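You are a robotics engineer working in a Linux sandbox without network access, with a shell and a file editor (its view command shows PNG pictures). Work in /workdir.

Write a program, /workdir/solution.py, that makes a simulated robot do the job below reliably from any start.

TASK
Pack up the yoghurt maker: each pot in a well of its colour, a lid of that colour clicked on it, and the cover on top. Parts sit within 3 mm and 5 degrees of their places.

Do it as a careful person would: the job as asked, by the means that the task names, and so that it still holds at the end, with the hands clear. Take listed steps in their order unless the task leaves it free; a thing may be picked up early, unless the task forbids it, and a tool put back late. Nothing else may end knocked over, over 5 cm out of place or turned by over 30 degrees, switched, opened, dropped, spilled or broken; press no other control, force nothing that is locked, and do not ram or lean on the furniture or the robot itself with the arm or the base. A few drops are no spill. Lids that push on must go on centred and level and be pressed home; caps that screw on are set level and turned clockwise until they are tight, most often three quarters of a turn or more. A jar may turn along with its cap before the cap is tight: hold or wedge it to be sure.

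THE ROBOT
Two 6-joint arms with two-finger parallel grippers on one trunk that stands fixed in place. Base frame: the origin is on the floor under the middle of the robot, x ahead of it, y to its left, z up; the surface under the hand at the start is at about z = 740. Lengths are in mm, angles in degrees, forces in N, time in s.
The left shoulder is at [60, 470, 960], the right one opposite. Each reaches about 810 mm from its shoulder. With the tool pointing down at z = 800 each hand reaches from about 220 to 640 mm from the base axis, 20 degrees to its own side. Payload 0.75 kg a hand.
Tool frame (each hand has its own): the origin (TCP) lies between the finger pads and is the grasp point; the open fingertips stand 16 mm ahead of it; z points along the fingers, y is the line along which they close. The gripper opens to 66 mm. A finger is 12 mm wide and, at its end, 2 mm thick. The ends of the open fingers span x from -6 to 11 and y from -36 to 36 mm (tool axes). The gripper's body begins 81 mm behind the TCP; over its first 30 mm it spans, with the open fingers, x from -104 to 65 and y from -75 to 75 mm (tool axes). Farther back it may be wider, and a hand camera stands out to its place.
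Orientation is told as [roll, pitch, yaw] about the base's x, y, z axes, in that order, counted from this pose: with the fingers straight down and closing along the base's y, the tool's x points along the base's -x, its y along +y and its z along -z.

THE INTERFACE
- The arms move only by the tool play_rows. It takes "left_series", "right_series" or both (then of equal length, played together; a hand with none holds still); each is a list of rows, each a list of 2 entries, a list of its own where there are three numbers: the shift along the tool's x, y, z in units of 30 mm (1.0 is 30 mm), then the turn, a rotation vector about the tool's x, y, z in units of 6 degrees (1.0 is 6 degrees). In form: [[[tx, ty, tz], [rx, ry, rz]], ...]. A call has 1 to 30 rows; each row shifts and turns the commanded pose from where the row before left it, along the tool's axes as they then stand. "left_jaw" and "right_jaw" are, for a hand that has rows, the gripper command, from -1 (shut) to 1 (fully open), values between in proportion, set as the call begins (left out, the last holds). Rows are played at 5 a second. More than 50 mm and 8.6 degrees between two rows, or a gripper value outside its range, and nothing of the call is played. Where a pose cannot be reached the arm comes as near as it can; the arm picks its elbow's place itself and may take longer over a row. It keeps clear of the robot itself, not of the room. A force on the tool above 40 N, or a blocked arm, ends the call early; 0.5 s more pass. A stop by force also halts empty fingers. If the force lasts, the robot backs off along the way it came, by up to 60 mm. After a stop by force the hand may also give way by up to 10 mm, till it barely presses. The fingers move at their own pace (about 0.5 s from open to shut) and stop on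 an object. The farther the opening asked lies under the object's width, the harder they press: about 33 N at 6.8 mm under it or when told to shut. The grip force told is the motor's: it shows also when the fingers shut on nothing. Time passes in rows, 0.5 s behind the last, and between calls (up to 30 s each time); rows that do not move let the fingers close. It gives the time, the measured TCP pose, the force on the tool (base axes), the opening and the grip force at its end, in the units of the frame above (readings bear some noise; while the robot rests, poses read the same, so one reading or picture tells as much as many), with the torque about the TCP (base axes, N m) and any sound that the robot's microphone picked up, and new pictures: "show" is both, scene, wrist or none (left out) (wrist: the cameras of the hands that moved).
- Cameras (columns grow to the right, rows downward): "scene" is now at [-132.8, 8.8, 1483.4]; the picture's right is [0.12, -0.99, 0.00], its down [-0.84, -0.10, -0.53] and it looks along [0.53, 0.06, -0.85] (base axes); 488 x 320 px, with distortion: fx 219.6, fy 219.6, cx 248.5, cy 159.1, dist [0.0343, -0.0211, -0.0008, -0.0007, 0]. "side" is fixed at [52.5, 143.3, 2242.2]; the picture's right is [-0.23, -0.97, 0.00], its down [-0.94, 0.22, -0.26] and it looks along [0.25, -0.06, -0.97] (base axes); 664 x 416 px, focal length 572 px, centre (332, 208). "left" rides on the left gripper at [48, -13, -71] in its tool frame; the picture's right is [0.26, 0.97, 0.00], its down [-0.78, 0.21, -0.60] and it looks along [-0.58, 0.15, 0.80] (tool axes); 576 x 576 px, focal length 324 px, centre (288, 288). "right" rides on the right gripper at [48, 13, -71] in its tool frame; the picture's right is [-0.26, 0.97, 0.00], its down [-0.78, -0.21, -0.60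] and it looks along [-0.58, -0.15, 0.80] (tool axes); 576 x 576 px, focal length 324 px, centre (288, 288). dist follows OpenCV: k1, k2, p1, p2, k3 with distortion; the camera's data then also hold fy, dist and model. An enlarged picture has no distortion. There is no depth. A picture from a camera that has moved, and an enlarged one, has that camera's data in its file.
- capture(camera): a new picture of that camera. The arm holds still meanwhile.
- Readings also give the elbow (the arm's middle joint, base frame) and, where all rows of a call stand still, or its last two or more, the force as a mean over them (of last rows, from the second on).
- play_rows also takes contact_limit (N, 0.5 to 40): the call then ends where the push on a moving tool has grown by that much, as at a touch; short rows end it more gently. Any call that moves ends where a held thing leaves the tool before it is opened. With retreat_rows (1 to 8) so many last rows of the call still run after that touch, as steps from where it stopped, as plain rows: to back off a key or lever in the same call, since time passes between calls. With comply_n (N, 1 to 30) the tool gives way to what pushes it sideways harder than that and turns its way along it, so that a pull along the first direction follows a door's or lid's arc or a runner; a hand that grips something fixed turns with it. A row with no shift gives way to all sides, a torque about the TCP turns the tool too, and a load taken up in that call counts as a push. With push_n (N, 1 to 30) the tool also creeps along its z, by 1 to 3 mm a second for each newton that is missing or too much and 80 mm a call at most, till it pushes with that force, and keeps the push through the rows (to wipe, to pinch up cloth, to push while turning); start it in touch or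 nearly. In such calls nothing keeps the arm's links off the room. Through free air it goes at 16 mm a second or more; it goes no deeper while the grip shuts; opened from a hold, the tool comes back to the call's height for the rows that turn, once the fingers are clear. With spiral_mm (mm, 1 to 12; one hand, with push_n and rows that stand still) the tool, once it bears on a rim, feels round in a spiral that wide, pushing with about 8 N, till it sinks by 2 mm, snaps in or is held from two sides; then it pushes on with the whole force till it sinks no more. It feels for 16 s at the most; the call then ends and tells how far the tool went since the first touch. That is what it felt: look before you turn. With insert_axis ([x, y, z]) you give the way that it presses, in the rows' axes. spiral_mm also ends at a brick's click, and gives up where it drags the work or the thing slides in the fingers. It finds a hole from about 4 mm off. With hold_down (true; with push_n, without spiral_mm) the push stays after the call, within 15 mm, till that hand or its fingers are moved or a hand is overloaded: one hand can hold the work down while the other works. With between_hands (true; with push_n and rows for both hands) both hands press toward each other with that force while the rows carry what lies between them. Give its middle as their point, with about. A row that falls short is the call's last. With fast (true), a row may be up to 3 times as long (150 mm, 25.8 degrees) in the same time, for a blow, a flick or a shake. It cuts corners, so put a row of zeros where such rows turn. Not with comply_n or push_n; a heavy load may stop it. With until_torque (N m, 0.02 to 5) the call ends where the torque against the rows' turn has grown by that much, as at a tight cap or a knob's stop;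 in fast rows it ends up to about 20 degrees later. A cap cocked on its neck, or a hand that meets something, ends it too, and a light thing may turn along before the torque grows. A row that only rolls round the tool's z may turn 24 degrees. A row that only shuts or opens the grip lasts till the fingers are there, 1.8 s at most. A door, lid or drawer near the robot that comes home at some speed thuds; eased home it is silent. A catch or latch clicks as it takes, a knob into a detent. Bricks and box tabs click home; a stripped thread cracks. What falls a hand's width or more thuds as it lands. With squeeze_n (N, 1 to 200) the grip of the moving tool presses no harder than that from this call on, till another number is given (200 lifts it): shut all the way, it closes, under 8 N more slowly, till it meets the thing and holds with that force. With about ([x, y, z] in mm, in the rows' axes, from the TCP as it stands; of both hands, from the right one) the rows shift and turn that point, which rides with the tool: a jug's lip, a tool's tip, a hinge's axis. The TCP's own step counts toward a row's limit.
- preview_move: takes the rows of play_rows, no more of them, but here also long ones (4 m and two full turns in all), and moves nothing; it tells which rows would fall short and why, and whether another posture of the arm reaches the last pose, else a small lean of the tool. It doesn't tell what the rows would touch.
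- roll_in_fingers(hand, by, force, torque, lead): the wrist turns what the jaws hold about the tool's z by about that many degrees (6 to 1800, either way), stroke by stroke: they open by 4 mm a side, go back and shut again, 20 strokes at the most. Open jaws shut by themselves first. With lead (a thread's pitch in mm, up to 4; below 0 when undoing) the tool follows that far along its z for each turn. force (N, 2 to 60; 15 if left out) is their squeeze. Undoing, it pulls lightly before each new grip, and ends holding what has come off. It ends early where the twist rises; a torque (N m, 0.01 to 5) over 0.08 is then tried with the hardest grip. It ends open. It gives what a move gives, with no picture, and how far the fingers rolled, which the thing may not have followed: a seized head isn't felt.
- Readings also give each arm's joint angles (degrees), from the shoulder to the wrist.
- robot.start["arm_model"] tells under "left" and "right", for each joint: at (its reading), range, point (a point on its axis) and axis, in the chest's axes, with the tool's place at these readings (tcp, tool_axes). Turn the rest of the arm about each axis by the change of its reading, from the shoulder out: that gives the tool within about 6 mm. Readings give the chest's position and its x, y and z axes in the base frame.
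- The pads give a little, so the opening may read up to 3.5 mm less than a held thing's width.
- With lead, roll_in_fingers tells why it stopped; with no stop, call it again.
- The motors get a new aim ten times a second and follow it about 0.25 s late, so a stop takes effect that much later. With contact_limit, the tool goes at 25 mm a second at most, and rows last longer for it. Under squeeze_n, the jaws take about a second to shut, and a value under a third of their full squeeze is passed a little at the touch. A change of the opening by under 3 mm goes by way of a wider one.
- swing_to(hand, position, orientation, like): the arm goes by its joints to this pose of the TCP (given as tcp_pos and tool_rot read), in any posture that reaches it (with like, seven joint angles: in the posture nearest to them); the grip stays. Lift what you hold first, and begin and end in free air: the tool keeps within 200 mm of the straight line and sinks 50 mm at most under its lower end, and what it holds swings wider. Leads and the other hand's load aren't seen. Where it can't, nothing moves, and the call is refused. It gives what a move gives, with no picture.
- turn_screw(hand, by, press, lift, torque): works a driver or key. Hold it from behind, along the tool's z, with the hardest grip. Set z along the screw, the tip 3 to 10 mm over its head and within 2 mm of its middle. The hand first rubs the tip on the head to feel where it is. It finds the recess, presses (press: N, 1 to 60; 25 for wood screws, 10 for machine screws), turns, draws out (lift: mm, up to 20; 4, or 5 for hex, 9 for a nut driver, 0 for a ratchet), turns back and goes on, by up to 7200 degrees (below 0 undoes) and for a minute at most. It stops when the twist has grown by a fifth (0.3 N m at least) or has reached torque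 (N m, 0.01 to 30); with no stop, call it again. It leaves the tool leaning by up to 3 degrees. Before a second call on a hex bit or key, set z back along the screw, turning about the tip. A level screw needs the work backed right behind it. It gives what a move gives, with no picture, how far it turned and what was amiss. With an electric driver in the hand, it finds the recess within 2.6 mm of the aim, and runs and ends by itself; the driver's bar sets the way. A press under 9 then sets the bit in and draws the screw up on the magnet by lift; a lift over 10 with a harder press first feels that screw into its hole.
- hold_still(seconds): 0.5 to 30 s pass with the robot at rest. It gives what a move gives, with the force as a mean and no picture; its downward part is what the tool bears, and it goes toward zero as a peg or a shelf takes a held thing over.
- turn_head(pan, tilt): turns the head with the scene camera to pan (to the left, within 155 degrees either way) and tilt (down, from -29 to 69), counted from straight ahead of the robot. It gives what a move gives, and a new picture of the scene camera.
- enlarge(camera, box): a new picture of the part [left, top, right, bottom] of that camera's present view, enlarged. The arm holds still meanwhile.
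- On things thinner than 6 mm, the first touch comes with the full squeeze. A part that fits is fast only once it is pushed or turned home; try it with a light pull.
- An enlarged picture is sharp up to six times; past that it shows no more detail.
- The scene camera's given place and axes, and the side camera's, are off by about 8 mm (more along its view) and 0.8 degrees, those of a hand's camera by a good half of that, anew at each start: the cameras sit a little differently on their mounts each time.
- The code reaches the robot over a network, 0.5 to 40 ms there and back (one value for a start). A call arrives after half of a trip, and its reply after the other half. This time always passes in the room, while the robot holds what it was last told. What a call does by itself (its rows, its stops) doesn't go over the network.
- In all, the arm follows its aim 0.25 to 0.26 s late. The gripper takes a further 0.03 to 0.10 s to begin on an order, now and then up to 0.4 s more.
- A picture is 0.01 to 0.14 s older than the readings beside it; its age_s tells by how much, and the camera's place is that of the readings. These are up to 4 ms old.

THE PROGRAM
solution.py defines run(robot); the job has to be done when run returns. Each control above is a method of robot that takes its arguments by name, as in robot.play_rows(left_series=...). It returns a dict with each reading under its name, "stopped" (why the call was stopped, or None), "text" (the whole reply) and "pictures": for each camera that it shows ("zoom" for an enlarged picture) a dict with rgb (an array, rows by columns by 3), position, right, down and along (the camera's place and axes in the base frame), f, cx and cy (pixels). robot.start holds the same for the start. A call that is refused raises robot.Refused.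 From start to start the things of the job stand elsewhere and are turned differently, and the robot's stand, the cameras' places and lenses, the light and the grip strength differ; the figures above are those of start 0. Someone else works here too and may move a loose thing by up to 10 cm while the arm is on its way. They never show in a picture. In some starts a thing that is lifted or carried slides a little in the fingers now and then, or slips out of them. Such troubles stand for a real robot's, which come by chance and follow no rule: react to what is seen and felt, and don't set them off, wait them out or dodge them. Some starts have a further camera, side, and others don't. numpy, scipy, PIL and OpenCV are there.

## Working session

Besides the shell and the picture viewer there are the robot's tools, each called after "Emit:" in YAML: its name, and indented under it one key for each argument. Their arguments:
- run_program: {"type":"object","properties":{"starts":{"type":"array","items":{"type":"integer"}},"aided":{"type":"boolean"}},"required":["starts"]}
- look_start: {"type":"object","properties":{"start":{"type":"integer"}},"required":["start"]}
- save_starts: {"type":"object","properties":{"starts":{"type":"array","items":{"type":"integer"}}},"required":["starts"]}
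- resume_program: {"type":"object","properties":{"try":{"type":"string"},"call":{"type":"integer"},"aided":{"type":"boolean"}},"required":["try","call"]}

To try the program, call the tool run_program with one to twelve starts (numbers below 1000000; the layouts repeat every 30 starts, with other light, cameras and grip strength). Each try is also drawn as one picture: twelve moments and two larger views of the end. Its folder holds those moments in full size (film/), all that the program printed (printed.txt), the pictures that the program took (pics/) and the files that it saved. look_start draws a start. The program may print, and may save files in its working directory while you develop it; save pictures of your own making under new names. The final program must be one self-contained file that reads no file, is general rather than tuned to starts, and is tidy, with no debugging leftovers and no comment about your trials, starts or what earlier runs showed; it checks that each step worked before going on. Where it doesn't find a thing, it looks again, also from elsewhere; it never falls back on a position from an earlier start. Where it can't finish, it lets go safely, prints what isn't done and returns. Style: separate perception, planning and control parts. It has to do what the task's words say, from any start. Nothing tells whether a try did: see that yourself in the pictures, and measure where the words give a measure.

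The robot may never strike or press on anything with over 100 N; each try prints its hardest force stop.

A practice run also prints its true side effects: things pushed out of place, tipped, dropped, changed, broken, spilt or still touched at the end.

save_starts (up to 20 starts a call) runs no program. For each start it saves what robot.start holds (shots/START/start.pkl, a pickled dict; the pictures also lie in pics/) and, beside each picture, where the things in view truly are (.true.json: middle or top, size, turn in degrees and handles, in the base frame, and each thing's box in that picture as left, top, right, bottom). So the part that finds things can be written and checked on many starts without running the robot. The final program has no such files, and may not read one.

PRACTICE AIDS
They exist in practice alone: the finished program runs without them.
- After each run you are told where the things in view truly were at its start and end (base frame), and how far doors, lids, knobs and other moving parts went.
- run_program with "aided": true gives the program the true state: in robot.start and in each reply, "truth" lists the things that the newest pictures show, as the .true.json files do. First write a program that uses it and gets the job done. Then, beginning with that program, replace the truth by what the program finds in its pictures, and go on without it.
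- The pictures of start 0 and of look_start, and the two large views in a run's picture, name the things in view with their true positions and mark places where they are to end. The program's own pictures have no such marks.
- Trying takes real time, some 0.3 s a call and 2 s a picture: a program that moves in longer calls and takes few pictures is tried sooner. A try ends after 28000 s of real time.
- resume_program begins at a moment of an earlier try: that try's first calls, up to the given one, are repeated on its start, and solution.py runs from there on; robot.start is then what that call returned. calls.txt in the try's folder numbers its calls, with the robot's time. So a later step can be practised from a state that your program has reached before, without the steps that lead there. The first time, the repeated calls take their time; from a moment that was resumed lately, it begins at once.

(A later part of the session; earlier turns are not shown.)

```bash
cd /workdir && cat src/c_world.py
```

```text
# ======================================================================================
# Perception: the map of the table
# ======================================================================================

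STOCK = {("cover", BLUE): 1, **{(kind, colour): 2 for kind in ("pot", "lid") for colour in (RED, YELLOW, BLUE)}}
SEAT_Z = {"pot": WELL_FLOOR_Z, "lid": WELL_FLOOR_Z + LID_SEAT_Z, "cover": DECK_Z}
MOVED_BY = 130.0
NEAR = 380.0  # only from nearer than this does a part's size in the picture tell its height


@dataclass(eq=False)
class Thing:
    kind: str
    colour: int
    pose: np.ndarray
    doubt: float  # how far off the pose may be, in mm
    lost: bool = False
    held: bool = False
    packed: bool = False

    def __str__(self):
        return f"{COLOURS[self.colour]} {self.kind}" if self.kind in ("pot", "lid") else self.kind

    @property
    def solids(self):
        return [(self.pose, solid) for solid in SHAPES[self.kind].solids]

    @property
    def opaque(self):
        return self.solids[self.kind == "cover":]

    @property
    def points(self):
        return apply(self.pose, edge_points(self.kind))

    @property
    def middle(self):
        return apply(self.pose, SHAPES[self.kind].height / 2 * UP)

    @property
    def clicked(self):
        return self.packed and self.kind == "lid"

    def lose(self):
        self.lost, self.held, self.packed = True, False, False


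def edge_points(kind):
    return np.vstack([solid.edge_points() for solid in SHAPES[kind].solids])


def top_of(kind, pose):
    return apply(pose, SHAPES[kind].height * UP)


def tilt_of(pose):
    return angle_between(pose[:3, 2], UP)


def levelled(kind, pose):
    """The pose set upright, or squarely upside down, about the part's top."""
    axis = UP if pose[2, 2] > 0 else -UP
    return frame(turn_onto(pose[:3, 2], axis) @ pose[:3, :3], top_of(kind, pose) - SHAPES[kind].height * axis)


def resting(kind, rotation, place):
    """The pose of a part, turned this way, whose middle is above a place and whose lowest point is level with it."""
    pose = frame(rotation, place - rotation[:, 2] * SHAPES[kind].height / 2)
    return shifted(pose, (place[2] - apply(pose, edge_points(kind))[:, 2].min()) * UP)


def overturned(kind):
    """The change of pose that puts a part upside down and leaves its outline as it is."""
    return frame(rot(0, 180), SHAPES[kind].solids[0].top * UP)


def attitudes(kind):
    """The ways in which a fallen part may lie, apart from those that look alike."""
    if kind == "cover":
        return [rot(2, yaw) @ rot(0, roll) @ rot(1, pitch) for yaw in range(0, 180, 15)
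                for roll, pitch in ((0, 0), (-18, 0), (18, 0), (0, -15), (0, 15))]
    tilts = np.arange(0, 181 if kind == "pot" else 91, 18)
    return [rot(2, yaw) @ rot(1, tilt) for tilt in tilts
            for yaw in np.linspace(0, 360, 1 + int(19 * np.sin(np.radians(tilt))), endpoint=False)]


def squared(kind, pose):
    """A part's pose in the tool frame once the closing fingers have centred and squared it."""
    up, across = unit(pose[:3, 2] * [1, 0, 1]), np.array([0, 1, 0])
    return frame(np.c_[np.cross(across, up), across, up], top_of(kind, pose) * [1, 0, 1] - SHAPES[kind].height * up)


def sight_load(view, load, tool, grip):
    """Looks for a part in the fingers, where it may have slid or swung about their closing line."""
    kind, colour = load.kind, load.colour
    kept = fit(view, kind, colour, tool @ inverse(grip), [0.3, 2, 0.2, 3, 0.5, 3], 2.5)
    if kept.support > 0.65:
        return kept
    guesses = [swung(tool, rot(1, swing), GRIP_POINT) @ frame(position=slide * UP) @ inverse(grip)
               for swing in (0, -10, 10, -20, 20, -35, 35) for slide in (0, 8, 16, 24)]
    moved = max((fit(view, kind, colour, tool @ squared(kind, inverse(tool) @ guess), [3, 5, 0.2, 5, 2, 5], 3)
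                 for guess in shortlist(view, kind, colour, guesses, 12, 6)), key=lambda found: found.merit)
    return moved if moved.merit > kept.merit + 0.08 else kept


def right_way_round(view, lid, hidden):
    """A lid's outline is the same either way up, but its open side shows a bright rim round a shaded hollow."""
    eye = apply(inverse(lid), view.eye) - LID_HEIGHT / 2 * UP
    sees_top = eye[2] > 0
    rings = np.array([apply(lid, spokes(36) * (LID_RADIUS - inset) + LID_HEIGHT * sees_top * UP) for inset in (2.1, 6.2)])
    pixels = view.pixels(rings)
    shows = view.holds(pixels).all(0) & ~hidden(rings[0], view.eye) & ~hidden(rings[1], view.eye)
    if shows.sum() < 12 or abs(unit(eye)[2]) < 0.45 or norm(eye) > 300:
        return lid
    rim, within = np.log(sample(view.image, pixels).sum(-1) + 0.05)[:, shows]
    contrast = np.median(rim - within)
    return lid @ overturned("lid") if (contrast > 0.3 if sees_top else contrast < 0.1) else lid


def hider(solids):
    """Makes a test of which points these solids, each with its pose, hide from an eye."""
    solids = [(inverse(pose), solid) for pose, solid in solids]

    def hidden(points, eye):
        result = np.zeros(len(points), bool)
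        for to_local, solid in solids:
            result |= solid.hides(apply(to_local, points), apply(to_local, eye), 2.5)
        return result

    return hidden


def distance_to(solids, points):
    """The distance of each point from the nearest of these solids."""
    nearest = np.full(points.shape[:-1], 1e3)
    for pose, solid in solids:
        nearest = np.minimum(nearest, solid.distance(apply(inverse(pose), points)))
    return nearest


class World:
    """Where the things are."""

    def __init__(self):
        self.base, self.things, self.boards = None, [], []
        self.vacant = []  # places where a close look missed a thing, so that a distant one is not believed
        self.table = outline(grid(*WORK_AREA.T))

    def others(self, *without):
        return [thing for thing in [self.base, *self.things] if thing not in without]

    def solids(self, *without):
        return [solid for thing in self.others(*without) for solid in thing.solids]

    def ground(self, points):
        """Height of the table or board under each point."""
        on_board = distance_to(self.boards, points * [1, 1, 0] + (TABLE_Z + 1) * UP) < 0
        return TABLE_Z + BOARD_SIZE[2] * on_board

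    def relief(self, points, margin, without):
        """Height of the tallest thing that may be within a margin of each point."""
        heights = np.where(points[..., 0] < STAND_FRONT, STAND_TOP, TABLE_Z)
        bodies = [(thing.points, 1.5 * thing.doubt) for thing in self.others(without)]
        for body, slack in bodies + [(apply(pose, box.edge_points()), 0) for pose, box in self.boards]:
            heights = np.maximum(heights, body[:, 2].max() * (beyond(outline(body), points) < margin + slack))
        return heights

    def overhang(self, points):
        """How far points stick out over the known table's back and ends, where walls and the leaflet may be."""
        return beyond(self.table[self.table[:, 0] > -0.9], points)

    def mark_out_table(self):
        """The table is known to reach as far as the things that stand on it."""
        self.table = outline(np.vstack([apply(pose, solid.edge_points()) for pose, solid in self.solids() + self.boards]))

    def seat(self, kind, well=None):
        return self.base.pose @ frame(position=SEAT_Z[kind] * UP + (0 if well is None else WELLS[well]))

    def mouth(self, well):
        """The seat for a lid, on the pot as it stands in its well."""
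        seat = self.seat("lid", well)
        offset = (top_of("pot", self.packed("pot", well).pose) - seat[:3, 3]) * [1, 1, 0]
        return shifted(seat, unit(offset) * min(0.7 * norm(offset), WELL_RADIUS - POT_RADIUS))

    def sits(self, thing, well):
        """Whether a thing sits in its place in the base, as far as a look can tell."""
        offset = (inverse(self.seat(thing.kind, well)) @ thing.pose)[:3, 3]
        return not thing.lost and norm(offset[:2]) < 8 and abs(offset[2]) < 6 and tilt_of(thing.pose) < 6

    def packed(self, kind, well):
        """The thing that was packed in this place, if any."""
        seat = self.seat(kind, well)[:2, 3]
        return next((thing for thing in self.things
                     if thing.kind == kind and thing.packed and norm(thing.pose[:2, 3] - seat) < 20), None)

    def open_wells(self, kind):
        """The places that still lack a part of this kind; the cover's place is None."""
        return [well for well in ([None] if kind == "cover" else range(len(WELLS))) if not self.packed(kind, well)]

    def stage(self):
        """The kind of part whose turn it is; None once all are packed."""
        return next((kind for kind in ("pot", "lid", "cover") if self.open_wells(kind)), None)

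    def on_base(self, thing):
        return beyond(outline(self.base.points), thing.middle) < 0

    def rests(self, kind, poses):
        """Whether a part at each of these poses would lie on something and in nothing."""
        solids = [solid for thing in self.others() if not thing.lost for solid in thing.solids]
        points, middles = apply(poses, edge_points(kind)), apply(poses, SHAPES[kind].height / 2 * UP)
        above_ground = (points[..., 2] - self.ground(points)).min(-1)
        return ((distance_to(solids, middles) > (-35 if kind == "cover" else -5)) & (above_ground > -12)
                & (np.minimum(above_ground, distance_to(solids, points).min(-1)) < 14))

    def missing(self, kind, colour):
        known = sum((thing.kind, thing.colour) == (kind, colour) and not thing.lost for thing in self.things)
        return STOCK.get((kind, colour), 0) - known

    @property
    def lacking(self):
        """How many things are nowhere to be seen."""
        return self.base.lost + sum(self.missing(*sort) for sort in STOCK)

    def place(self, thing, pose, doubt):
        """Notes where a thing is; what is in the base moves with it."""
        if thing is self.base:
            for content in self.things:
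                if self.on_base(content) and not content.held:
                    content.pose = pose @ inverse(thing.pose) @ content.pose
        elif thing not in self.things:
            self.things.append(thing)
        thing.pose, thing.doubt, thing.lost = pose, doubt, False


class Mapper:
    """Keeps the map up to date from one view."""

    def __init__(self, world, view, doubt_per_mm, hand=()):
        self.world, self.view, self.doubt_per_mm, self.hand = world, view, doubt_per_mm, hand
        self.confirmed = []

    def update(self, *wanted):
        """Checks the wanted and the loose things that are in view, then seeks the missing; gives those seen."""
        for thing in self.world.others():
            in_view = self.view.holds(self.view.pixels(top_of(thing.kind, thing.pose)), -150 * (thing.kind == "base"))
            if in_view and not thing.held and (thing in wanted or (self.plain(thing.middle) and not thing.packed)):
                self.check(thing, thing in wanted)
        while self.discover() and self.world.lacking:
            pass
        for kind, colour in STOCK:
            if self.world.missing(kind, colour):
                self.seek_fallen(kind, colour)
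        return self.confirmed

    def doubt(self, pose):
        return self.doubt_per_mm * norm(pose[:3, 3] - self.view.eye)

    def near(self, pose):
        return bool(norm(pose[:3, 3] - self.view.eye) < NEAR)

    def plain(self, point):
        """Whether the line of sight is steep enough to tell how far off a point is."""
        return unit(self.view.eye - point)[2] > 0.4

    def hider(self, thing):
        others = [other for other in self.world.others(thing) if not other.lost]
        return hider([*self.hand, *(solid for other in others for solid in other.opaque
                                    if (thing.kind, other.kind) != ("cover", "base"))])

    def sight(self, thing, reach):
        """Looks for a thing within reach of where it is thought to be; takes it as level unless it plainly is not."""
        view, kind, guess, hidden = self.view, thing.kind, thing.pose, self.hider(thing)
        if reach:
            top, was = top_of(kind, align(view, kind, thing.colour, guess, reach, hidden)), top_of(kind, guess)
            guess = shifted(guess, view.at_height(view.pixels(top), was[2]) - was)
        lean, turn = {"base": (0.1, 1), "cover": (3, 8)}.get(kind, (8, 1))
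        whole = view.holds(view.pixels(top_of(kind, guess) + 25 * spokes(4))).all()
        rise = 5 if self.near(guess) and whole else 0.5
        if kind == "base" or (kind == "cover" and thing.packed):
            return fit(view, kind, thing.colour, levelled(kind, guess), [0.1, 0.1, turn, 10, 10, 0.5], 4, hidden)
        free = fit(view, kind, thing.colour, guess, [lean, lean, turn, 10, 10, rise], 4, hidden)
        slant = min(tilt_of(free.pose), 180 - tilt_of(free.pose))
        if free.support < 0.3 or slant > 15:
            return free
        level = fit(view, kind, thing.colour, levelled(kind, free.pose), [0.1, 0.1, turn, 5, 5, rise], 2, hidden)
        leeway = 0.1 if kind == "cover" else 0.03
        return level if slant < 3 or level.support > free.support - leeway else free

    def enter(self, thing, pose, doubt):
        self.world.place(thing, right_way_round(self.view, pose, self.hider(thing)) if thing.kind == "lid" else pose, doubt)

    def check(self, thing, wanted):
        least_shown = 0.08 if thing.kind == "base" else 0.35
        doubt = self.doubt(thing.pose)
        for reach in [0] if thing.packed else [2 * (doubt + thing.doubt) + 4, 25]:
            sighting = self.sight(thing, reach)
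            if sighting.shown > least_shown and sighting.support > (0.7 if thing.lost else 0.5):
                self.confirmed.append(thing)
                doubt /= sighting.shown ** 0.5
                moved = norm(top_of(thing.kind, sighting.pose) - top_of(thing.kind, thing.pose))
                better = wanted or thing.lost or moved > 2 * (doubt + thing.doubt) + 2 or doubt < 1.5 * thing.doubt
                if better and not thing.clicked:
                    self.enter(thing, sighting.pose, doubt)
                return
            if not (wanted or sighting.shown > 2 * least_shown):
                break
        covers = [other.solids[0] for other in self.world.others(thing) if other.kind == "cover"]
        veiled = hider(covers)(top_of(thing.kind, thing.pose)[None], self.view.eye)[0]
        if sighting.shown > 2 * least_shown and sighting.support < 0.25 and not veiled:
            thing.lose()
            self.world.vacant += [thing.middle] * self.near(thing.pose)

    def patches(self, colour):
        """The middle pixels and areas of the patches of a colour that no known thing explains."""
        view, base = self.view, self.world.base
        bodies = [apply(pose, solid.edge_points()) for thing in self.world.things
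                  if thing.colour == colour and not thing.lost for pose, solid in thing.opaque]
        bodies += [apply(base.pose, well + Cylinder(RING_RADIUS, DECK_Z, RING_Z).edge_points())
                   for well, ring in zip(WELLS, WELL_COLOURS) if ring == colour]
        strange = np.ones(view.size[::-1], np.uint8)
        for body in bodies:
            points = apply(inverse(view.pose), body)
            if points[:, 2].min() > 0:
                cv2.fillConvexPoly(strange, cv2.convexHull(np.int32(np.clip(view.project(points), -9999, 9999))), 0)
        strange = cv2.erode(strange, np.ones((7, 7))) * (view.maps[colour] > 0.5)
        _, _, sizes, middles = cv2.connectedComponentsWithStats(strange)
        for pixel, size in zip(middles[1:], sizes[1:, cv2.CC_STAT_AREA]):
            place = view.at_height(pixel, TABLE_Z + 40)
            area = size * (apply(inverse(view.pose), place)[2] / view.focal) ** 2
            if 350 < area < 30000 and self.plain(place) and beyond(self.world.table, place) < MOVED_BY:
                yield pixel, area

    def identity(self, found):
        """Which thing a find may be: a lost one, a new one, or one that stood close by; or None."""
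        alike = sorted((thing for thing in self.world.things if (thing.kind, thing.colour) == (found.kind, found.colour)),
                       key=lambda thing: norm(thing.middle - found.middle))
        if self.world.missing(found.kind, found.colour):
            return next((thing for thing in alike if thing.lost), found)
        return next((thing for thing in alike if not (thing.held or thing.packed or thing in self.confirmed)
                     and norm(thing.middle - found.middle) < MOVED_BY), None)

    def accept(self, found, sighting):
        """Enters a find in the map if it is credible."""
        found.pose = sighting.pose
        thing = self.identity(found)
        refuted = not self.near(found.pose) and any(norm(place - found.middle) < 20 for place in self.world.vacant)
        refuted |= any(hider(found.opaque)(other.middle[None], self.view.eye)[0]
                       for other in self.confirmed if other.colour == found.colour and not other.packed)
        if (not thing or refuted or sighting.shown < 0.4 or sighting.support < (0.72 if found.kind == "cover" else 0.6)
                or not self.world.rests(found.kind, found.pose)):
            return False
        self.enter(thing, found.pose, self.doubt(found.pose))
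        thing.packed = thing.kind == "pot" and any(self.world.sits(thing, well) and WELL_COLOURS[well] == thing.colour
                                                   for well in self.world.open_wells("pot"))
        self.confirmed.append(thing)
        return True

    def discover(self):
        """Explains strange patches by upright things that are missing or were moved there; tells whether it did."""
        view, candidates = self.view, []
        for colour in (RED, YELLOW, BLUE):
            for pixel, area in self.patches(colour):
                for kind, z in (("pot", 35), ("lid", 10), ("cover", 75))[:3 if area < 3000 else 2]:
                    foot = view.at_height(pixel, TABLE_Z + 4 + z) - z * UP
                    for yaw in range(0, 180, 20 if kind == "cover" else 180):
                        found = Thing(kind, colour, frame(rot(2, yaw), foot), 0)
                        if self.identity(found):
                            candidates.append((self.sight(found, 40), found))
        count = len(self.confirmed)
        for sighting, found in sorted(candidates, key=lambda candidate: -candidate[0].merit):
            found.pose = sighting.pose
            if sighting.support > 0.4 and self.identity(found):
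                if not self.near(found.pose):
                    foot, top = found.pose[:3, 3], top_of(found.kind, found.pose)
                    rest = self.world.ground(foot) if tilt_of(found.pose) < 5 else TABLE_Z + 5
                    found.pose = shifted(found.pose, view.at_height(view.pixels(top), top[2] + rest - foot[2]) - top)
                self.accept(found, self.sight(found, 0))
        return len(self.confirmed) > count

    def seek_fallen(self, kind, colour):
        """Tries a missing part, from close by, in the base's open seats and in every attitude."""
        view, world = self.view, self.world
        found = Thing(kind, colour, np.eye(4), 0)
        hidden, rotations = self.hider(found), np.array(attitudes(kind))
        middle = SHAPES[kind].height - (HANDLE_SIZE[2] if kind == "cover" else SHAPES[kind].height) / 2
        seats = [shifted(world.seat(kind, well), 4 * UP) for well in world.open_wells(kind)]
        guesses = shortlist(view, kind, colour, filter(self.near, seats), 10, 2, hidden)
        for pixel, _ in sorted(self.patches(colour), key=lambda patch: -patch[1])[:3]:
            poses = np.vstack([frame(rotations, view.at_height(pixel, TABLE_Z + z) - middle * rotations[..., 2])
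                               for z in range(10, 150, 18)])
            if self.near(poses[-1]):
                guesses += shortlist(view, kind, colour, poses[world.rests(kind, poses)], 16, 6, hidden)
        spread = [12, 12, 8 if kind == "cover" else 1, 10, 10, 10]
        sightings = [fit(view, kind, colour, guess, spread, 5, hidden) for guess in guesses]
        if kind == "pot":
            sightings += [fit(view, kind, colour, sighting.pose @ overturned(kind), spread, 3, hidden)
                          for sighting in sightings if sighting.support > 0.5]
        for sighting in sorted(sightings, key=lambda sighting: -sighting.merit):
            end_on = abs(unit(inverse(sighting.pose)[:3, 3] - SHAPES[kind].height / 2 * UP)[2])
            if (tilt_of(sighting.pose) > 15 and (end_on < 0.3 or sighting.shown < 0.55)) or self.accept(found, sighting):
                break


# ======================================================================================
# Perception: calibration of the joints' offsets and the cameras' mounts
# ======================================================================================

BASE_SPREAD = np.array([0.03, 0.03, 3, 20, 20, 0.3])
JOINT_SPREAD = np.array([1.0, 0.7, 0.7, 1.5, 1.5, 3.0])
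HAND_MOUNT_SPREAD = np.array([0.4, 0.4, 0.4, 4, 4, 6])
SCENE_MOUNT_SPREAD = np.array([0.7, 0.7, 0.7, 7, 7, 12])
MODEL_NOISE = np.array([0.05, 0.05, 0.05, 0.2, 0.2, 0.2])


class Fix:
    """A sighting kept in the camera's own frame, so that it can be held against any calibration."""

    def __init__(self, view, sighting):
        self.pose, self.merit = inverse(view.pose) @ sighting.pose, sighting.merit
        spread = inverse(sighting.weight + 1e-6 * np.eye(6)) + np.diag(MODEL_NOISE ** 2)
        self.whiten = np.linalg.cholesky(inverse(spread)).T

    def misfit(self, camera, pose):
        return self.whiten @ pose_to_twist(inverse(camera @ self.pose) @ pose)


def solve(misfits, spread):
    """The most likely unknowns, given their spread about zero and the misfits that they leave."""
    return spread * least_squares(lambda x: np.r_[misfits(x * spread), x], np.zeros(len(spread)),
                                  loss="soft_l1", f_scale=3.0, ftol=1e-5).x


def calibrate_arms(fingers, shots, base):
    """Gives the base's pose, and each arm's joint offsets and camera mount.

    For each arm, fingers lists fixes of its fingers, and shots pairs of joint readings and a fix of the base.
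    """

    def unpack(x):
        return base @ twist_to_pose(x[:6]), {arm: (own[:6], arm.told_mount @ twist_to_pose(own[6:]))
                                             for arm, own in zip(shots, x[6:].reshape(-1, 12))}

    def misfits(x):
        true_base, arms = unpack(x)
        found = []
        for arm, (offsets, mount) in arms.items():
            found += [fix.misfit(mount, np.eye(4)) for fix in sorted(fingers[arm], key=lambda fix: fix.merit)[-1:]]
            found += [fix.misfit(arm.kinematics.forward(reading + offsets) @ mount, true_base) for reading, fix in shots[arm]]
        return np.concatenate(found)

    return unpack(solve(misfits, np.r_[BASE_SPREAD, np.tile(np.r_[JOINT_SPREAD, HAND_MOUNT_SPREAD], len(shots))]))


def calibrate_scene(camera, fix, base):
    """The correction of the scene camera's pose that puts its fix on the base's known pose."""
    return twist_to_pose(solve(lambda x: fix.misfit(camera @ twist_to_pose(x), base), SCENE_MOUNT_SPREAD))
```

```bash
cd /workdir && cat src/d_plan.py
```

```text
# ======================================================================================
# Planning
# ======================================================================================

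REACH = 601.0  # of the wrist from the shoulder
LIMIT_MARGIN = np.array([7, -0.6, 5, 45, 5, 15])
SAFE_Z = 865.0  # the empty hand travels above this
MOST_OVERHANG = 90.0
BODY_MARGIN = 8.0  # the shape of the gripper's body is known less well than that of its fingers
CLEAR_OF = {"pot": 40.0, "lid": 28.0, "cover": 32.0}  # the rise that takes the fingertips clear of a part
PITCHES = np.r_[-90, -75, -62, -55:-39:5, -30, -20, -10, 0, 7, 15:45:5, 45:68:2.5, 71, 75, 90]
TURNS = {"pot": np.arange(0, 360, 10), "lid": np.arange(0, 360, 10), "cover": np.array([0, 180])}
WIDTH = {"pot": 2 * POT_RADIUS, "lid": 2 * LID_RADIUS, "cover": HANDLE_SIZE[1]}
GRASP_GAP = {"pot": OPEN_GAP, "lid": OPEN_GAP, "cover": 36.0}
RELEASE_GAP = {"pot": 61.0, "lid": 63.0, "cover": 30.0}
IMPOSSIBLE, RELAY_COST = 1e3, 5.0

# The arm takes a thing with this grip (the tool's pose in the thing's frame) and sets it down: on a
# free spot if one is given, else in its seat at this well.
Move = namedtuple("Move", "cost arm thing grip spot well", defaults=[None] * 5)
NO_MOVE = Move(IMPOSSIBLE)


def cheapest(moves):
    return min([NO_MOVE, *moves], key=lambda move: move.cost)


def grips(arm, kind, pose):
    """Tool poses in the frame of a part at this pose, by pitch and by turn about the part's axis."""
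    rotation = rot(1, -PITCHES) @ FINGERS_DOWN
    tips = np.array(finger_section(0, 0)) * [1, 0, 1] - GRIP_POINT
    dip = -(rotation @ tips.T)[:, 2].min(1)
    height = {"pot": np.full(len(dip), 52.0), "lid": dip + 2.2, "cover": dip + COVER_SIZE[2] + 2.5}[kind]
    tools = frame(rotation, height[:, None] * UP - rotation @ GRIP_POINT)
    if kind != "cover":
        tools = np.vstack([tools, overturned(kind) @ tools])
    return turns(arm, kind, pose) @ tools[:, None]


def turns(arm, kind, pose):
    """The turns that leave a part's shape as it is; a round part's begin straight away from the shoulder."""
    away = (pose[:3, 3] - arm.kinematics.shoulder) * [1, 1, 0] if abs(pose[2, 2]) > 0.7 else UP
    return frame(rot(2, TURNS[kind] + (kind != "cover") * heading_of(away @ pose[:3, :3])))


def nearest_turn(kind, pose, like):
    """The pose turned about its axis, as far as the part's shape allows, to be most like another."""
    turn = heading_of((inverse(pose) @ like)[:3, 0])
    return pose @ frame(rot(2, 180 * np.round(turn / 180) if kind == "cover" else turn))


def regripped(thing, planned, grip):
    """The same grip on a thing whose pose has been measured anew."""
    return inverse(thing.pose) @ nearest_turn(thing.kind, thing.pose, planned) @ grip


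def withdrawn(tools, distance):
    """Tool poses moved up, square to the fingers' closing line, so that these slide off what is between them."""
    closing = tools[..., :3, 1]
    return shifted(tools, distance * unit(UP - closing * closing[..., 2:]))


def lean_cost(lean, seating):
    """A part goes into the base best from a hand that stands upright."""
    scale, limit = (22, 41) if seating else (64, 76)
    return (lean / scale) ** 2 + IMPOSSIBLE * (lean > limit)


def least_lean(arm, points):
    """About how far the hand must lean out to reach these points of the table."""
    span = norm(points[..., :2] - arm.kinematics.shoulder[:2])
    return np.degrees(np.arcsin(np.clip((span - 582) / 208, 0, 1)))


def joint_strain(arm, tools):
    """How awkward each series of close tool poses is for the arm."""
    joints, wrist = arm.kinematics.inverse(tools) - arm.offsets, arm.kinematics.wrist(tools)
    low, high = arm.kinematics.limits.T
    possible = ((joints > low + LIMIT_MARGIN) & (joints < high - LIMIT_MARGIN)).all(-1)
    possible &= (abs(joints[..., 0]) < 110) & (joints[..., 4] > 5) & (norm(wrist) < REACH) & (norm(wrist[..., :2]) > 150)
    strain = ((joints[..., 3] / 60) ** 2 + (joints[..., 5] / 110) ** 2 + np.exp((norm(wrist) - 594) / 6)
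              + np.maximum(25 - joints[..., 4], 0) / 10 + np.maximum(joints[..., [1, 2]] - [66, 150], 0).sum(-1) / 2)
    smooth = np.ptp(joints[..., [3, 5]], axis=-2).max(-1) < 50
    return np.where(possible.all(-1) & smooth, strain.max(-1), IMPOSSIBLE)


def stations(tools):
    """The poses on the way down to each of these."""
    return np.stack([withdrawn(tools, distance) for distance in (0, 14, 35, 70)], axis=-3)


def posture_cost(arm, tools, seating):
    lean = np.degrees(np.arccos(np.clip(-tools[..., 2, 2], -1, 1)))
    return (joint_strain(arm, stations(tools)) + lean_cost(lean, seating)
            + IMPOSSIBLE * (abs(tools[..., 2, 1]) > 0.6))


def clearance(solids, points, ceiling):
    """How far the points are from the solids; those above the ceiling count as clear."""
    room, low = np.full(points.shape[:-1], 50.0), points[..., 2] < ceiling
    room[low] = distance_to(solids, points[low])
    return room


def within_reach(kinematics, tools):
    """The tool poses, drawn in toward the shoulder as far as the arm needs."""
    wrist = kinematics.wrist(tools)
    excess = np.maximum(norm(wrist[..., :2]) - np.sqrt(np.maximum(REACH ** 2 - wrist[..., 2] ** 2, 0)), 0)
    return shifted(tools, -excess[..., None] * unit(wrist * [1, 1, 0]))


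def swept(kinematics, start, end, anchor, places):
    """Tool poses that take a point of the tool along these places, the wrist turning evenly from start to end.

    Where the way makes the forearm steeper, the hand bows with it, so that the wrist never straightens and flips.
    """
    even = np.linspace(kinematics.inverse(start), kinematics.inverse(end), len(places))
    tools, outward = kinematics.forward(even), rot(2, kinematics.bearing(places))
    attitude = rot(2, -kinematics.bearing(apply(tools, anchor))) @ tools[:, :3, :3]
    steeper = (kinematics.inverse(frame(outward @ attitude, places - outward @ attitude @ anchor)) - even)[:, 1:3].sum(1)
    spare = np.maximum(even[:, 4] * np.cos(np.radians(even[:, 3])) - 14, 0)
    rotation = outward @ rot(1, np.maximum(steeper - spare, 0)) @ attitude
    return frame(rotation, places - rotation @ anchor)


def legs_by(kinematics, start, across, end):
    """The joint paths up from a pose, along a series of poses, and down to a pose."""
    across = within_reach(kinematics, across)
    up, down = (frame(pose[:3, :3], np.linspace(pose[:3, 3], top[:3, 3], 10))
                for pose, top in ((start, across[0]), (end, across[-1])))
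    joints = np.unwrap(kinematics.inverse(np.vstack([up, across, down[::-1]])), period=360, axis=0)
    return np.split(joints, [len(up), -len(down)])


def flight(arm, tool):
    """The way of the empty hand: up, straight across above everything, and down to the tool pose."""
    kinematics, wrist = arm.kinematics, -arm.kinematics.hand * UP
    across = swept(kinematics, arm.tool, tool, wrist, np.linspace(apply(arm.tool, wrist), apply(tool, wrist), 25))
    lift = np.maximum(SAFE_Z - apply(across, hand_points(arm.gap))[..., 2].min(1), 0)
    return legs_by(kinematics, arm.tool, shifted(across, lift[:, None] * UP), tool)


def parked(kinematics):
    """High above the shoulder, where the hand is out of the other's way and hides nothing."""
    return frame(rot(1, -25) @ FINGERS_DOWN, kinematics.shoulder + [300, 0, 215])


class Planner:
    """Chooses arms, grips, places and ways that keep the hand clear of what the map holds."""

    def __init__(self, world, arms):
        self.world, self.arms = world, arms

    def edge_cost(self, points):
        """The cost of the hand's points sticking out over the table's edges, or over the robot's own stand."""
        overhang = self.world.overhang(points).max(-1)
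        fouls = ((points[..., 0] < STAND_FRONT) & (points[..., 2] < STAND_TOP + 20)).any(-1)
        return (np.maximum(overhang - 20, 0) / 35) ** 2 + IMPOSSIBLE * ((overhang > MOST_OVERHANG) | fouls)

    def strain(self, arm, thing, pose, grip, gap, seating=False):
        """The cost of coming down to a thing at this pose with each grip, the fingers this far apart."""
        tools = pose @ grip
        cost = posture_cost(arm, tools, seating)
        possible = cost < IMPOSSIBLE
        if possible.any():
            hand = hand_points(gap)
            points = apply(stations(tools[possible]), hand)
            near = [solid for solid in self.world.solids(thing) if distance_to([solid], pose[:3, 3]) < 230]
            room = clearance(near, points, SAFE_Z).min(1)
            leeway = (room - BODY_MARGIN * (hand[:, 2] < -40)).min(1)
            floor = min(TABLE_Z, apply(pose, edge_points(thing.kind))[:, 2].min())
            height = (points[:, 0, :, 2] - floor - (hand[:, 2] < -20) * (BOARD_SIZE[2] + 5)).min(1)
            boards = clearance(self.world.boards, points[:, 0], TABLE_Z + BOARD_SIZE[2] - 2).min(1)
            cost[possible] += (IMPOSSIBLE * ((room.min(1) < 1.5) | (height < 0)) + self.edge_cost(points[:, 0])
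                               + 6 * np.exp(-np.maximum(leeway, -6) / 4) + 5 * np.exp(-boards / 5))
        return cost

    def transfer(self, thing, start, goal, seating):
        """The best way for either arm to take a thing from start to goal."""
        options = []
        for arm in self.arms:
            taking, putting = (grips(arm, thing.kind, pose) for pose in (start, goal))
            least = posture_cost(arm, start @ taking, False).min(1) + posture_cost(arm, goal @ putting, seating).min(1)
            options += zip(least, [arm] * len(least), taking, putting)
        best = NO_MOVE
        for least, arm, taking, putting in sorted(options, key=lambda option: option[0]):
            if least >= best.cost:
                break
            cost = (self.strain(arm, thing, start, taking, GRASP_GAP[thing.kind])
                    + self.strain(arm, thing, goal, putting, RELEASE_GAP[thing.kind], seating).min())
            best = cheapest([best, Move(cost.min(), arm, thing, taking[cost.argmin()])])
        return best

    def relay(self, thing, spot, goal, seating):
        """The move to a spot from which the thing can be taken on to a goal, at the cost of both."""
        onward = self.transfer(thing, spot, goal, seating).cost + RELAY_COST
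        first = self.transfer(thing, thing.pose, spot, False) if onward < IMPOSSIBLE else NO_MOVE
        return first._replace(cost=first.cost + onward, spot=spot)

    def packing(self, thing, well):
        """The next move that brings a thing to its seat: straight there, by a relay, or turning it up by halves."""
        seat = self.world.seat(thing.kind, well)
        best = self.transfer(thing, thing.pose, seat, True)._replace(well=well)
        for tried, spot in enumerate(self.spots(thing, seat)):
            if best.cost < RELAY_COST + (2 if tried < 3 else 10):
                return best
            best = cheapest([best, self.relay(thing, spot, seat, True)])
        if best.cost >= IMPOSSIBLE and tilt_of(thing.pose) > 45 and thing.kind != "cover":
            best = cheapest(self.relay(thing, resting(thing.kind, rot(2, yaw) @ rot(1, 90), spot[:3, 3]), spot, False)
                            for spot in islice(self.spots(thing, seat), 3) for yaw in range(0, 360, 45))
        return best

    def spots(self, thing, seat):
        """Free, flat places between a thing and its seat, well in from the table's edges; the best first."""
        world, radius = self.world, norm(edge_points(thing.kind)[:, :2]).max()
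        places = grid(np.arange(260, world.base.pose[0, 3] + 101, 10), np.arange(*WORK_AREA[:, 1], 10), [TABLE_Z])
        places = places[beyond(world.table, places) < 20 - radius]
        ground = world.ground(places[:, None] + spokes(12) * 42)
        places[:, 2] = ground[:, 0]
        room = distance_to(world.solids(thing), places + 5 * UP) - radius
        cost = (4 * np.exp(-np.maximum(room, 0) / 20) + 4 * np.exp(beyond(world.table, places) / 50)
                + IMPOSSIBLE * ((np.ptp(ground, axis=1) > 0) | (room < 18)))
        for end, seating in ((thing.middle, False), (seat[:3, 3], True)):
            leans = np.array([np.maximum(least_lean(arm, places), least_lean(arm, end)) for arm in self.arms])
            cost += norm(places - end) / 500 + lean_cost(np.minimum(leans, 75), seating).min(0) * (1.0 if seating else 2.0)
        for _ in range(12):
            if len(cost) and cost.min() < IMPOSSIBLE:
                place = places[cost.argmin()]
                cost = cost + IMPOSSIBLE * (norm(places - place) < 45)
                yield frame(rot(2, heading_of(thing.pose[:3, 0])), place)

    def next_move(self):
        """Deals first with what lies astray on the base, then fills the wells that are hardest to reach."""
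        world, kind = self.world, self.world.stage()
        loose = [thing for thing in world.things if thing.kind == kind and not (thing.packed or thing.lost)]
        wells = sorted(world.open_wells(kind), key=lambda well: -min(
            norm(world.seat(kind, well)[:3, 3] - arm.kinematics.shoulder) for arm in self.arms))
        strays = [thing for thing in loose if world.on_base(thing)]
        for things in (strays, loose):
            for well in wells:
                room = apply(world.seat(kind, well), edge_points(kind))
                move = cheapest(self.packing(thing, well) for thing in things
                                if (well is None or thing.colour == WELL_COLOURS[well])
                                and all(distance_to(other.solids, room).min() > 0 for other in strays if other is not thing))
                if move.cost < IMPOSSIBLE:
                    return move
        return NO_MOVE

    def setting_down(self, arm, goal):
        """The goal, turned about its axis as best suits the grip that the arm has; None if no turn does."""
        turned = turns(arm, arm.load.kind, goal)
        cost = self.strain(arm, arm.load, goal, turned @ arm.grip, RELEASE_GAP[arm.load.kind])
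        return goal @ turned[cost.argmin()] if cost.min() < IMPOSSIBLE else None

    def lookout(self, arm, tool):
        """A pose back from this one, with much the same turn, from which the camera sees between the fingers."""
        leans, backs = grid(np.arange(-45, 46, 7.5), [0, 65, 110, 170]).T
        shares = np.array([0, 0.3, 0.6, 1])[:, None]
        tools = tool @ frame(rot(1, shares * leans)) @ frame(position=-(shares * backs)[..., None] * UP)
        points = apply(tools, hand_points(OPEN_GAP))
        room = np.minimum(clearance(self.world.solids(), points, SAFE_Z), points[..., 2] - TABLE_Z).min(-1)
        cost = (joint_strain(arm, np.swapaxes(tools, 0, 1)) + self.edge_cost(points[-1])
                + (leans / 20) ** 2 + abs(backs - 65) / 20 + 3 * (1 + tools[-1, :, 2, 2])
                + IMPOSSIBLE * (room.min(0) < np.minimum(room[0], 8) - 1))
        return tools[-1, cost.argmin()] if cost.min() < IMPOSSIBLE else tool

    def viewpoint(self, arm, target, distance, pitch, turn):
        """A tool pose from which the hand's camera sees the target, leaning out or standing back as need be."""
        for extra in range(0, 70, 10):
            rotation = rot(2, arm.kinematics.bearing(target)) @ rot(1, -pitch - extra) @ FINGERS_DOWN @ rot(2, turn)
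            sights = np.arange(distance, distance + 300, 20)[:, None] * unit(np.array([0, -0.15, 1]))
            tools = frame(rotation, target - apply(arm.mount, sights) @ rotation.T)
            points = apply(tools, hand_points(OPEN_GAP))
            good = ((joint_strain(arm, tools[:, None]) < IMPOSSIBLE) & (points[..., 2].min(1) > SAFE_Z)
                    & (self.world.overhang(points).max(1) < MOST_OVERHANG - 30))
            if good.any():
                return tools[good][0]
        return None

    def lane(self, arm, start, end, radius):
        """The way across the table for a load's middle: round things rather than over them, away from the edges."""
        world = self.world
        nodes = np.vstack([start[:2], end[:2], grid(*(np.arange(low, high, 12) for low, high in WORK_AREA.T))])
        span, outside = norm(nodes - arm.kinematics.shoulder[:2]), beyond(world.table, nodes)
        cost = (1 + (world.relief(nodes, radius + 18, arm.load) - TABLE_Z) / 12 + 8 * np.exp(np.minimum(outside, 60) / 30)
                + 50 * ((span > max(*span[:2], 560) + 5) | (span < min(*span[:2], 330) - 5)))
        a, b = KDTree(nodes).query_pairs(28, output_type="ndarray").T
        graph = csr_matrix(((norm(nodes[a] - nodes[b]) + 0.1) * (cost[a] + cost[b]), (a, b)), (len(nodes),) * 2)
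        onward, way = dijkstra(graph, directed=False, indices=1, return_predecessors=True)[1], [0]
        while way[-1] != 1:
            way.append(onward[way[-1]])
        run = np.r_[0, np.cumsum(norm(np.diff(nodes[way], axis=0)) + 1e-3)]
        places = resampled(nodes[way], run, np.linspace(0, run[-1], 16 + int(run[-1] / 8)))
        chord = np.linspace(start, end, len(places))
        bulge = np.pad(places - chord[:, :2], ((10, 10), (0, 0)), "reflect", reflect_type="odd")
        return chord + np.insert(gaussian_filter1d(bulge, 2.0, axis=0)[10:-10], 2, 0, axis=1)

    def carriage(self, arm, tool):
        """The way of a loaded hand to a tool pose, no higher than the things below call for."""
        kind, load = arm.load.kind, inverse(arm.grip)
        body, anchor = apply(load, edge_points(kind)), apply(load, SHAPES[kind].height / 2 * UP)
        places = self.lane(arm, apply(arm.tool, anchor), apply(tool, anchor), norm(edge_points(kind)[:, :2]).max())
        across = within_reach(arm.kinematics, swept(arm.kinematics, arm.tool, tool, anchor, places))
        places = apply(across, anchor)
        points = apply(across, np.vstack([body, hand_points(arm.gap)]))
        relief = self.world.relief(points, 9, arm.load)
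        needed = places[:, 2] + (relief + np.where(relief > TABLE_Z + 30, 24, 16) - points[..., 2]).max(1)
        needed[[0, -1]] = np.maximum(needed, places[:, 2])[[0, -1]]
        run = np.r_[0, np.cumsum(norm(np.diff(places[:, :2], axis=0)) + 1)]
        heights = (needed - 1.2 * abs(run[:, None] - run)).max(1)
        return legs_by(arm.kinematics, arm.tool, shifted(across, (heights - places[:, 2])[:, None] * UP), tool)
```

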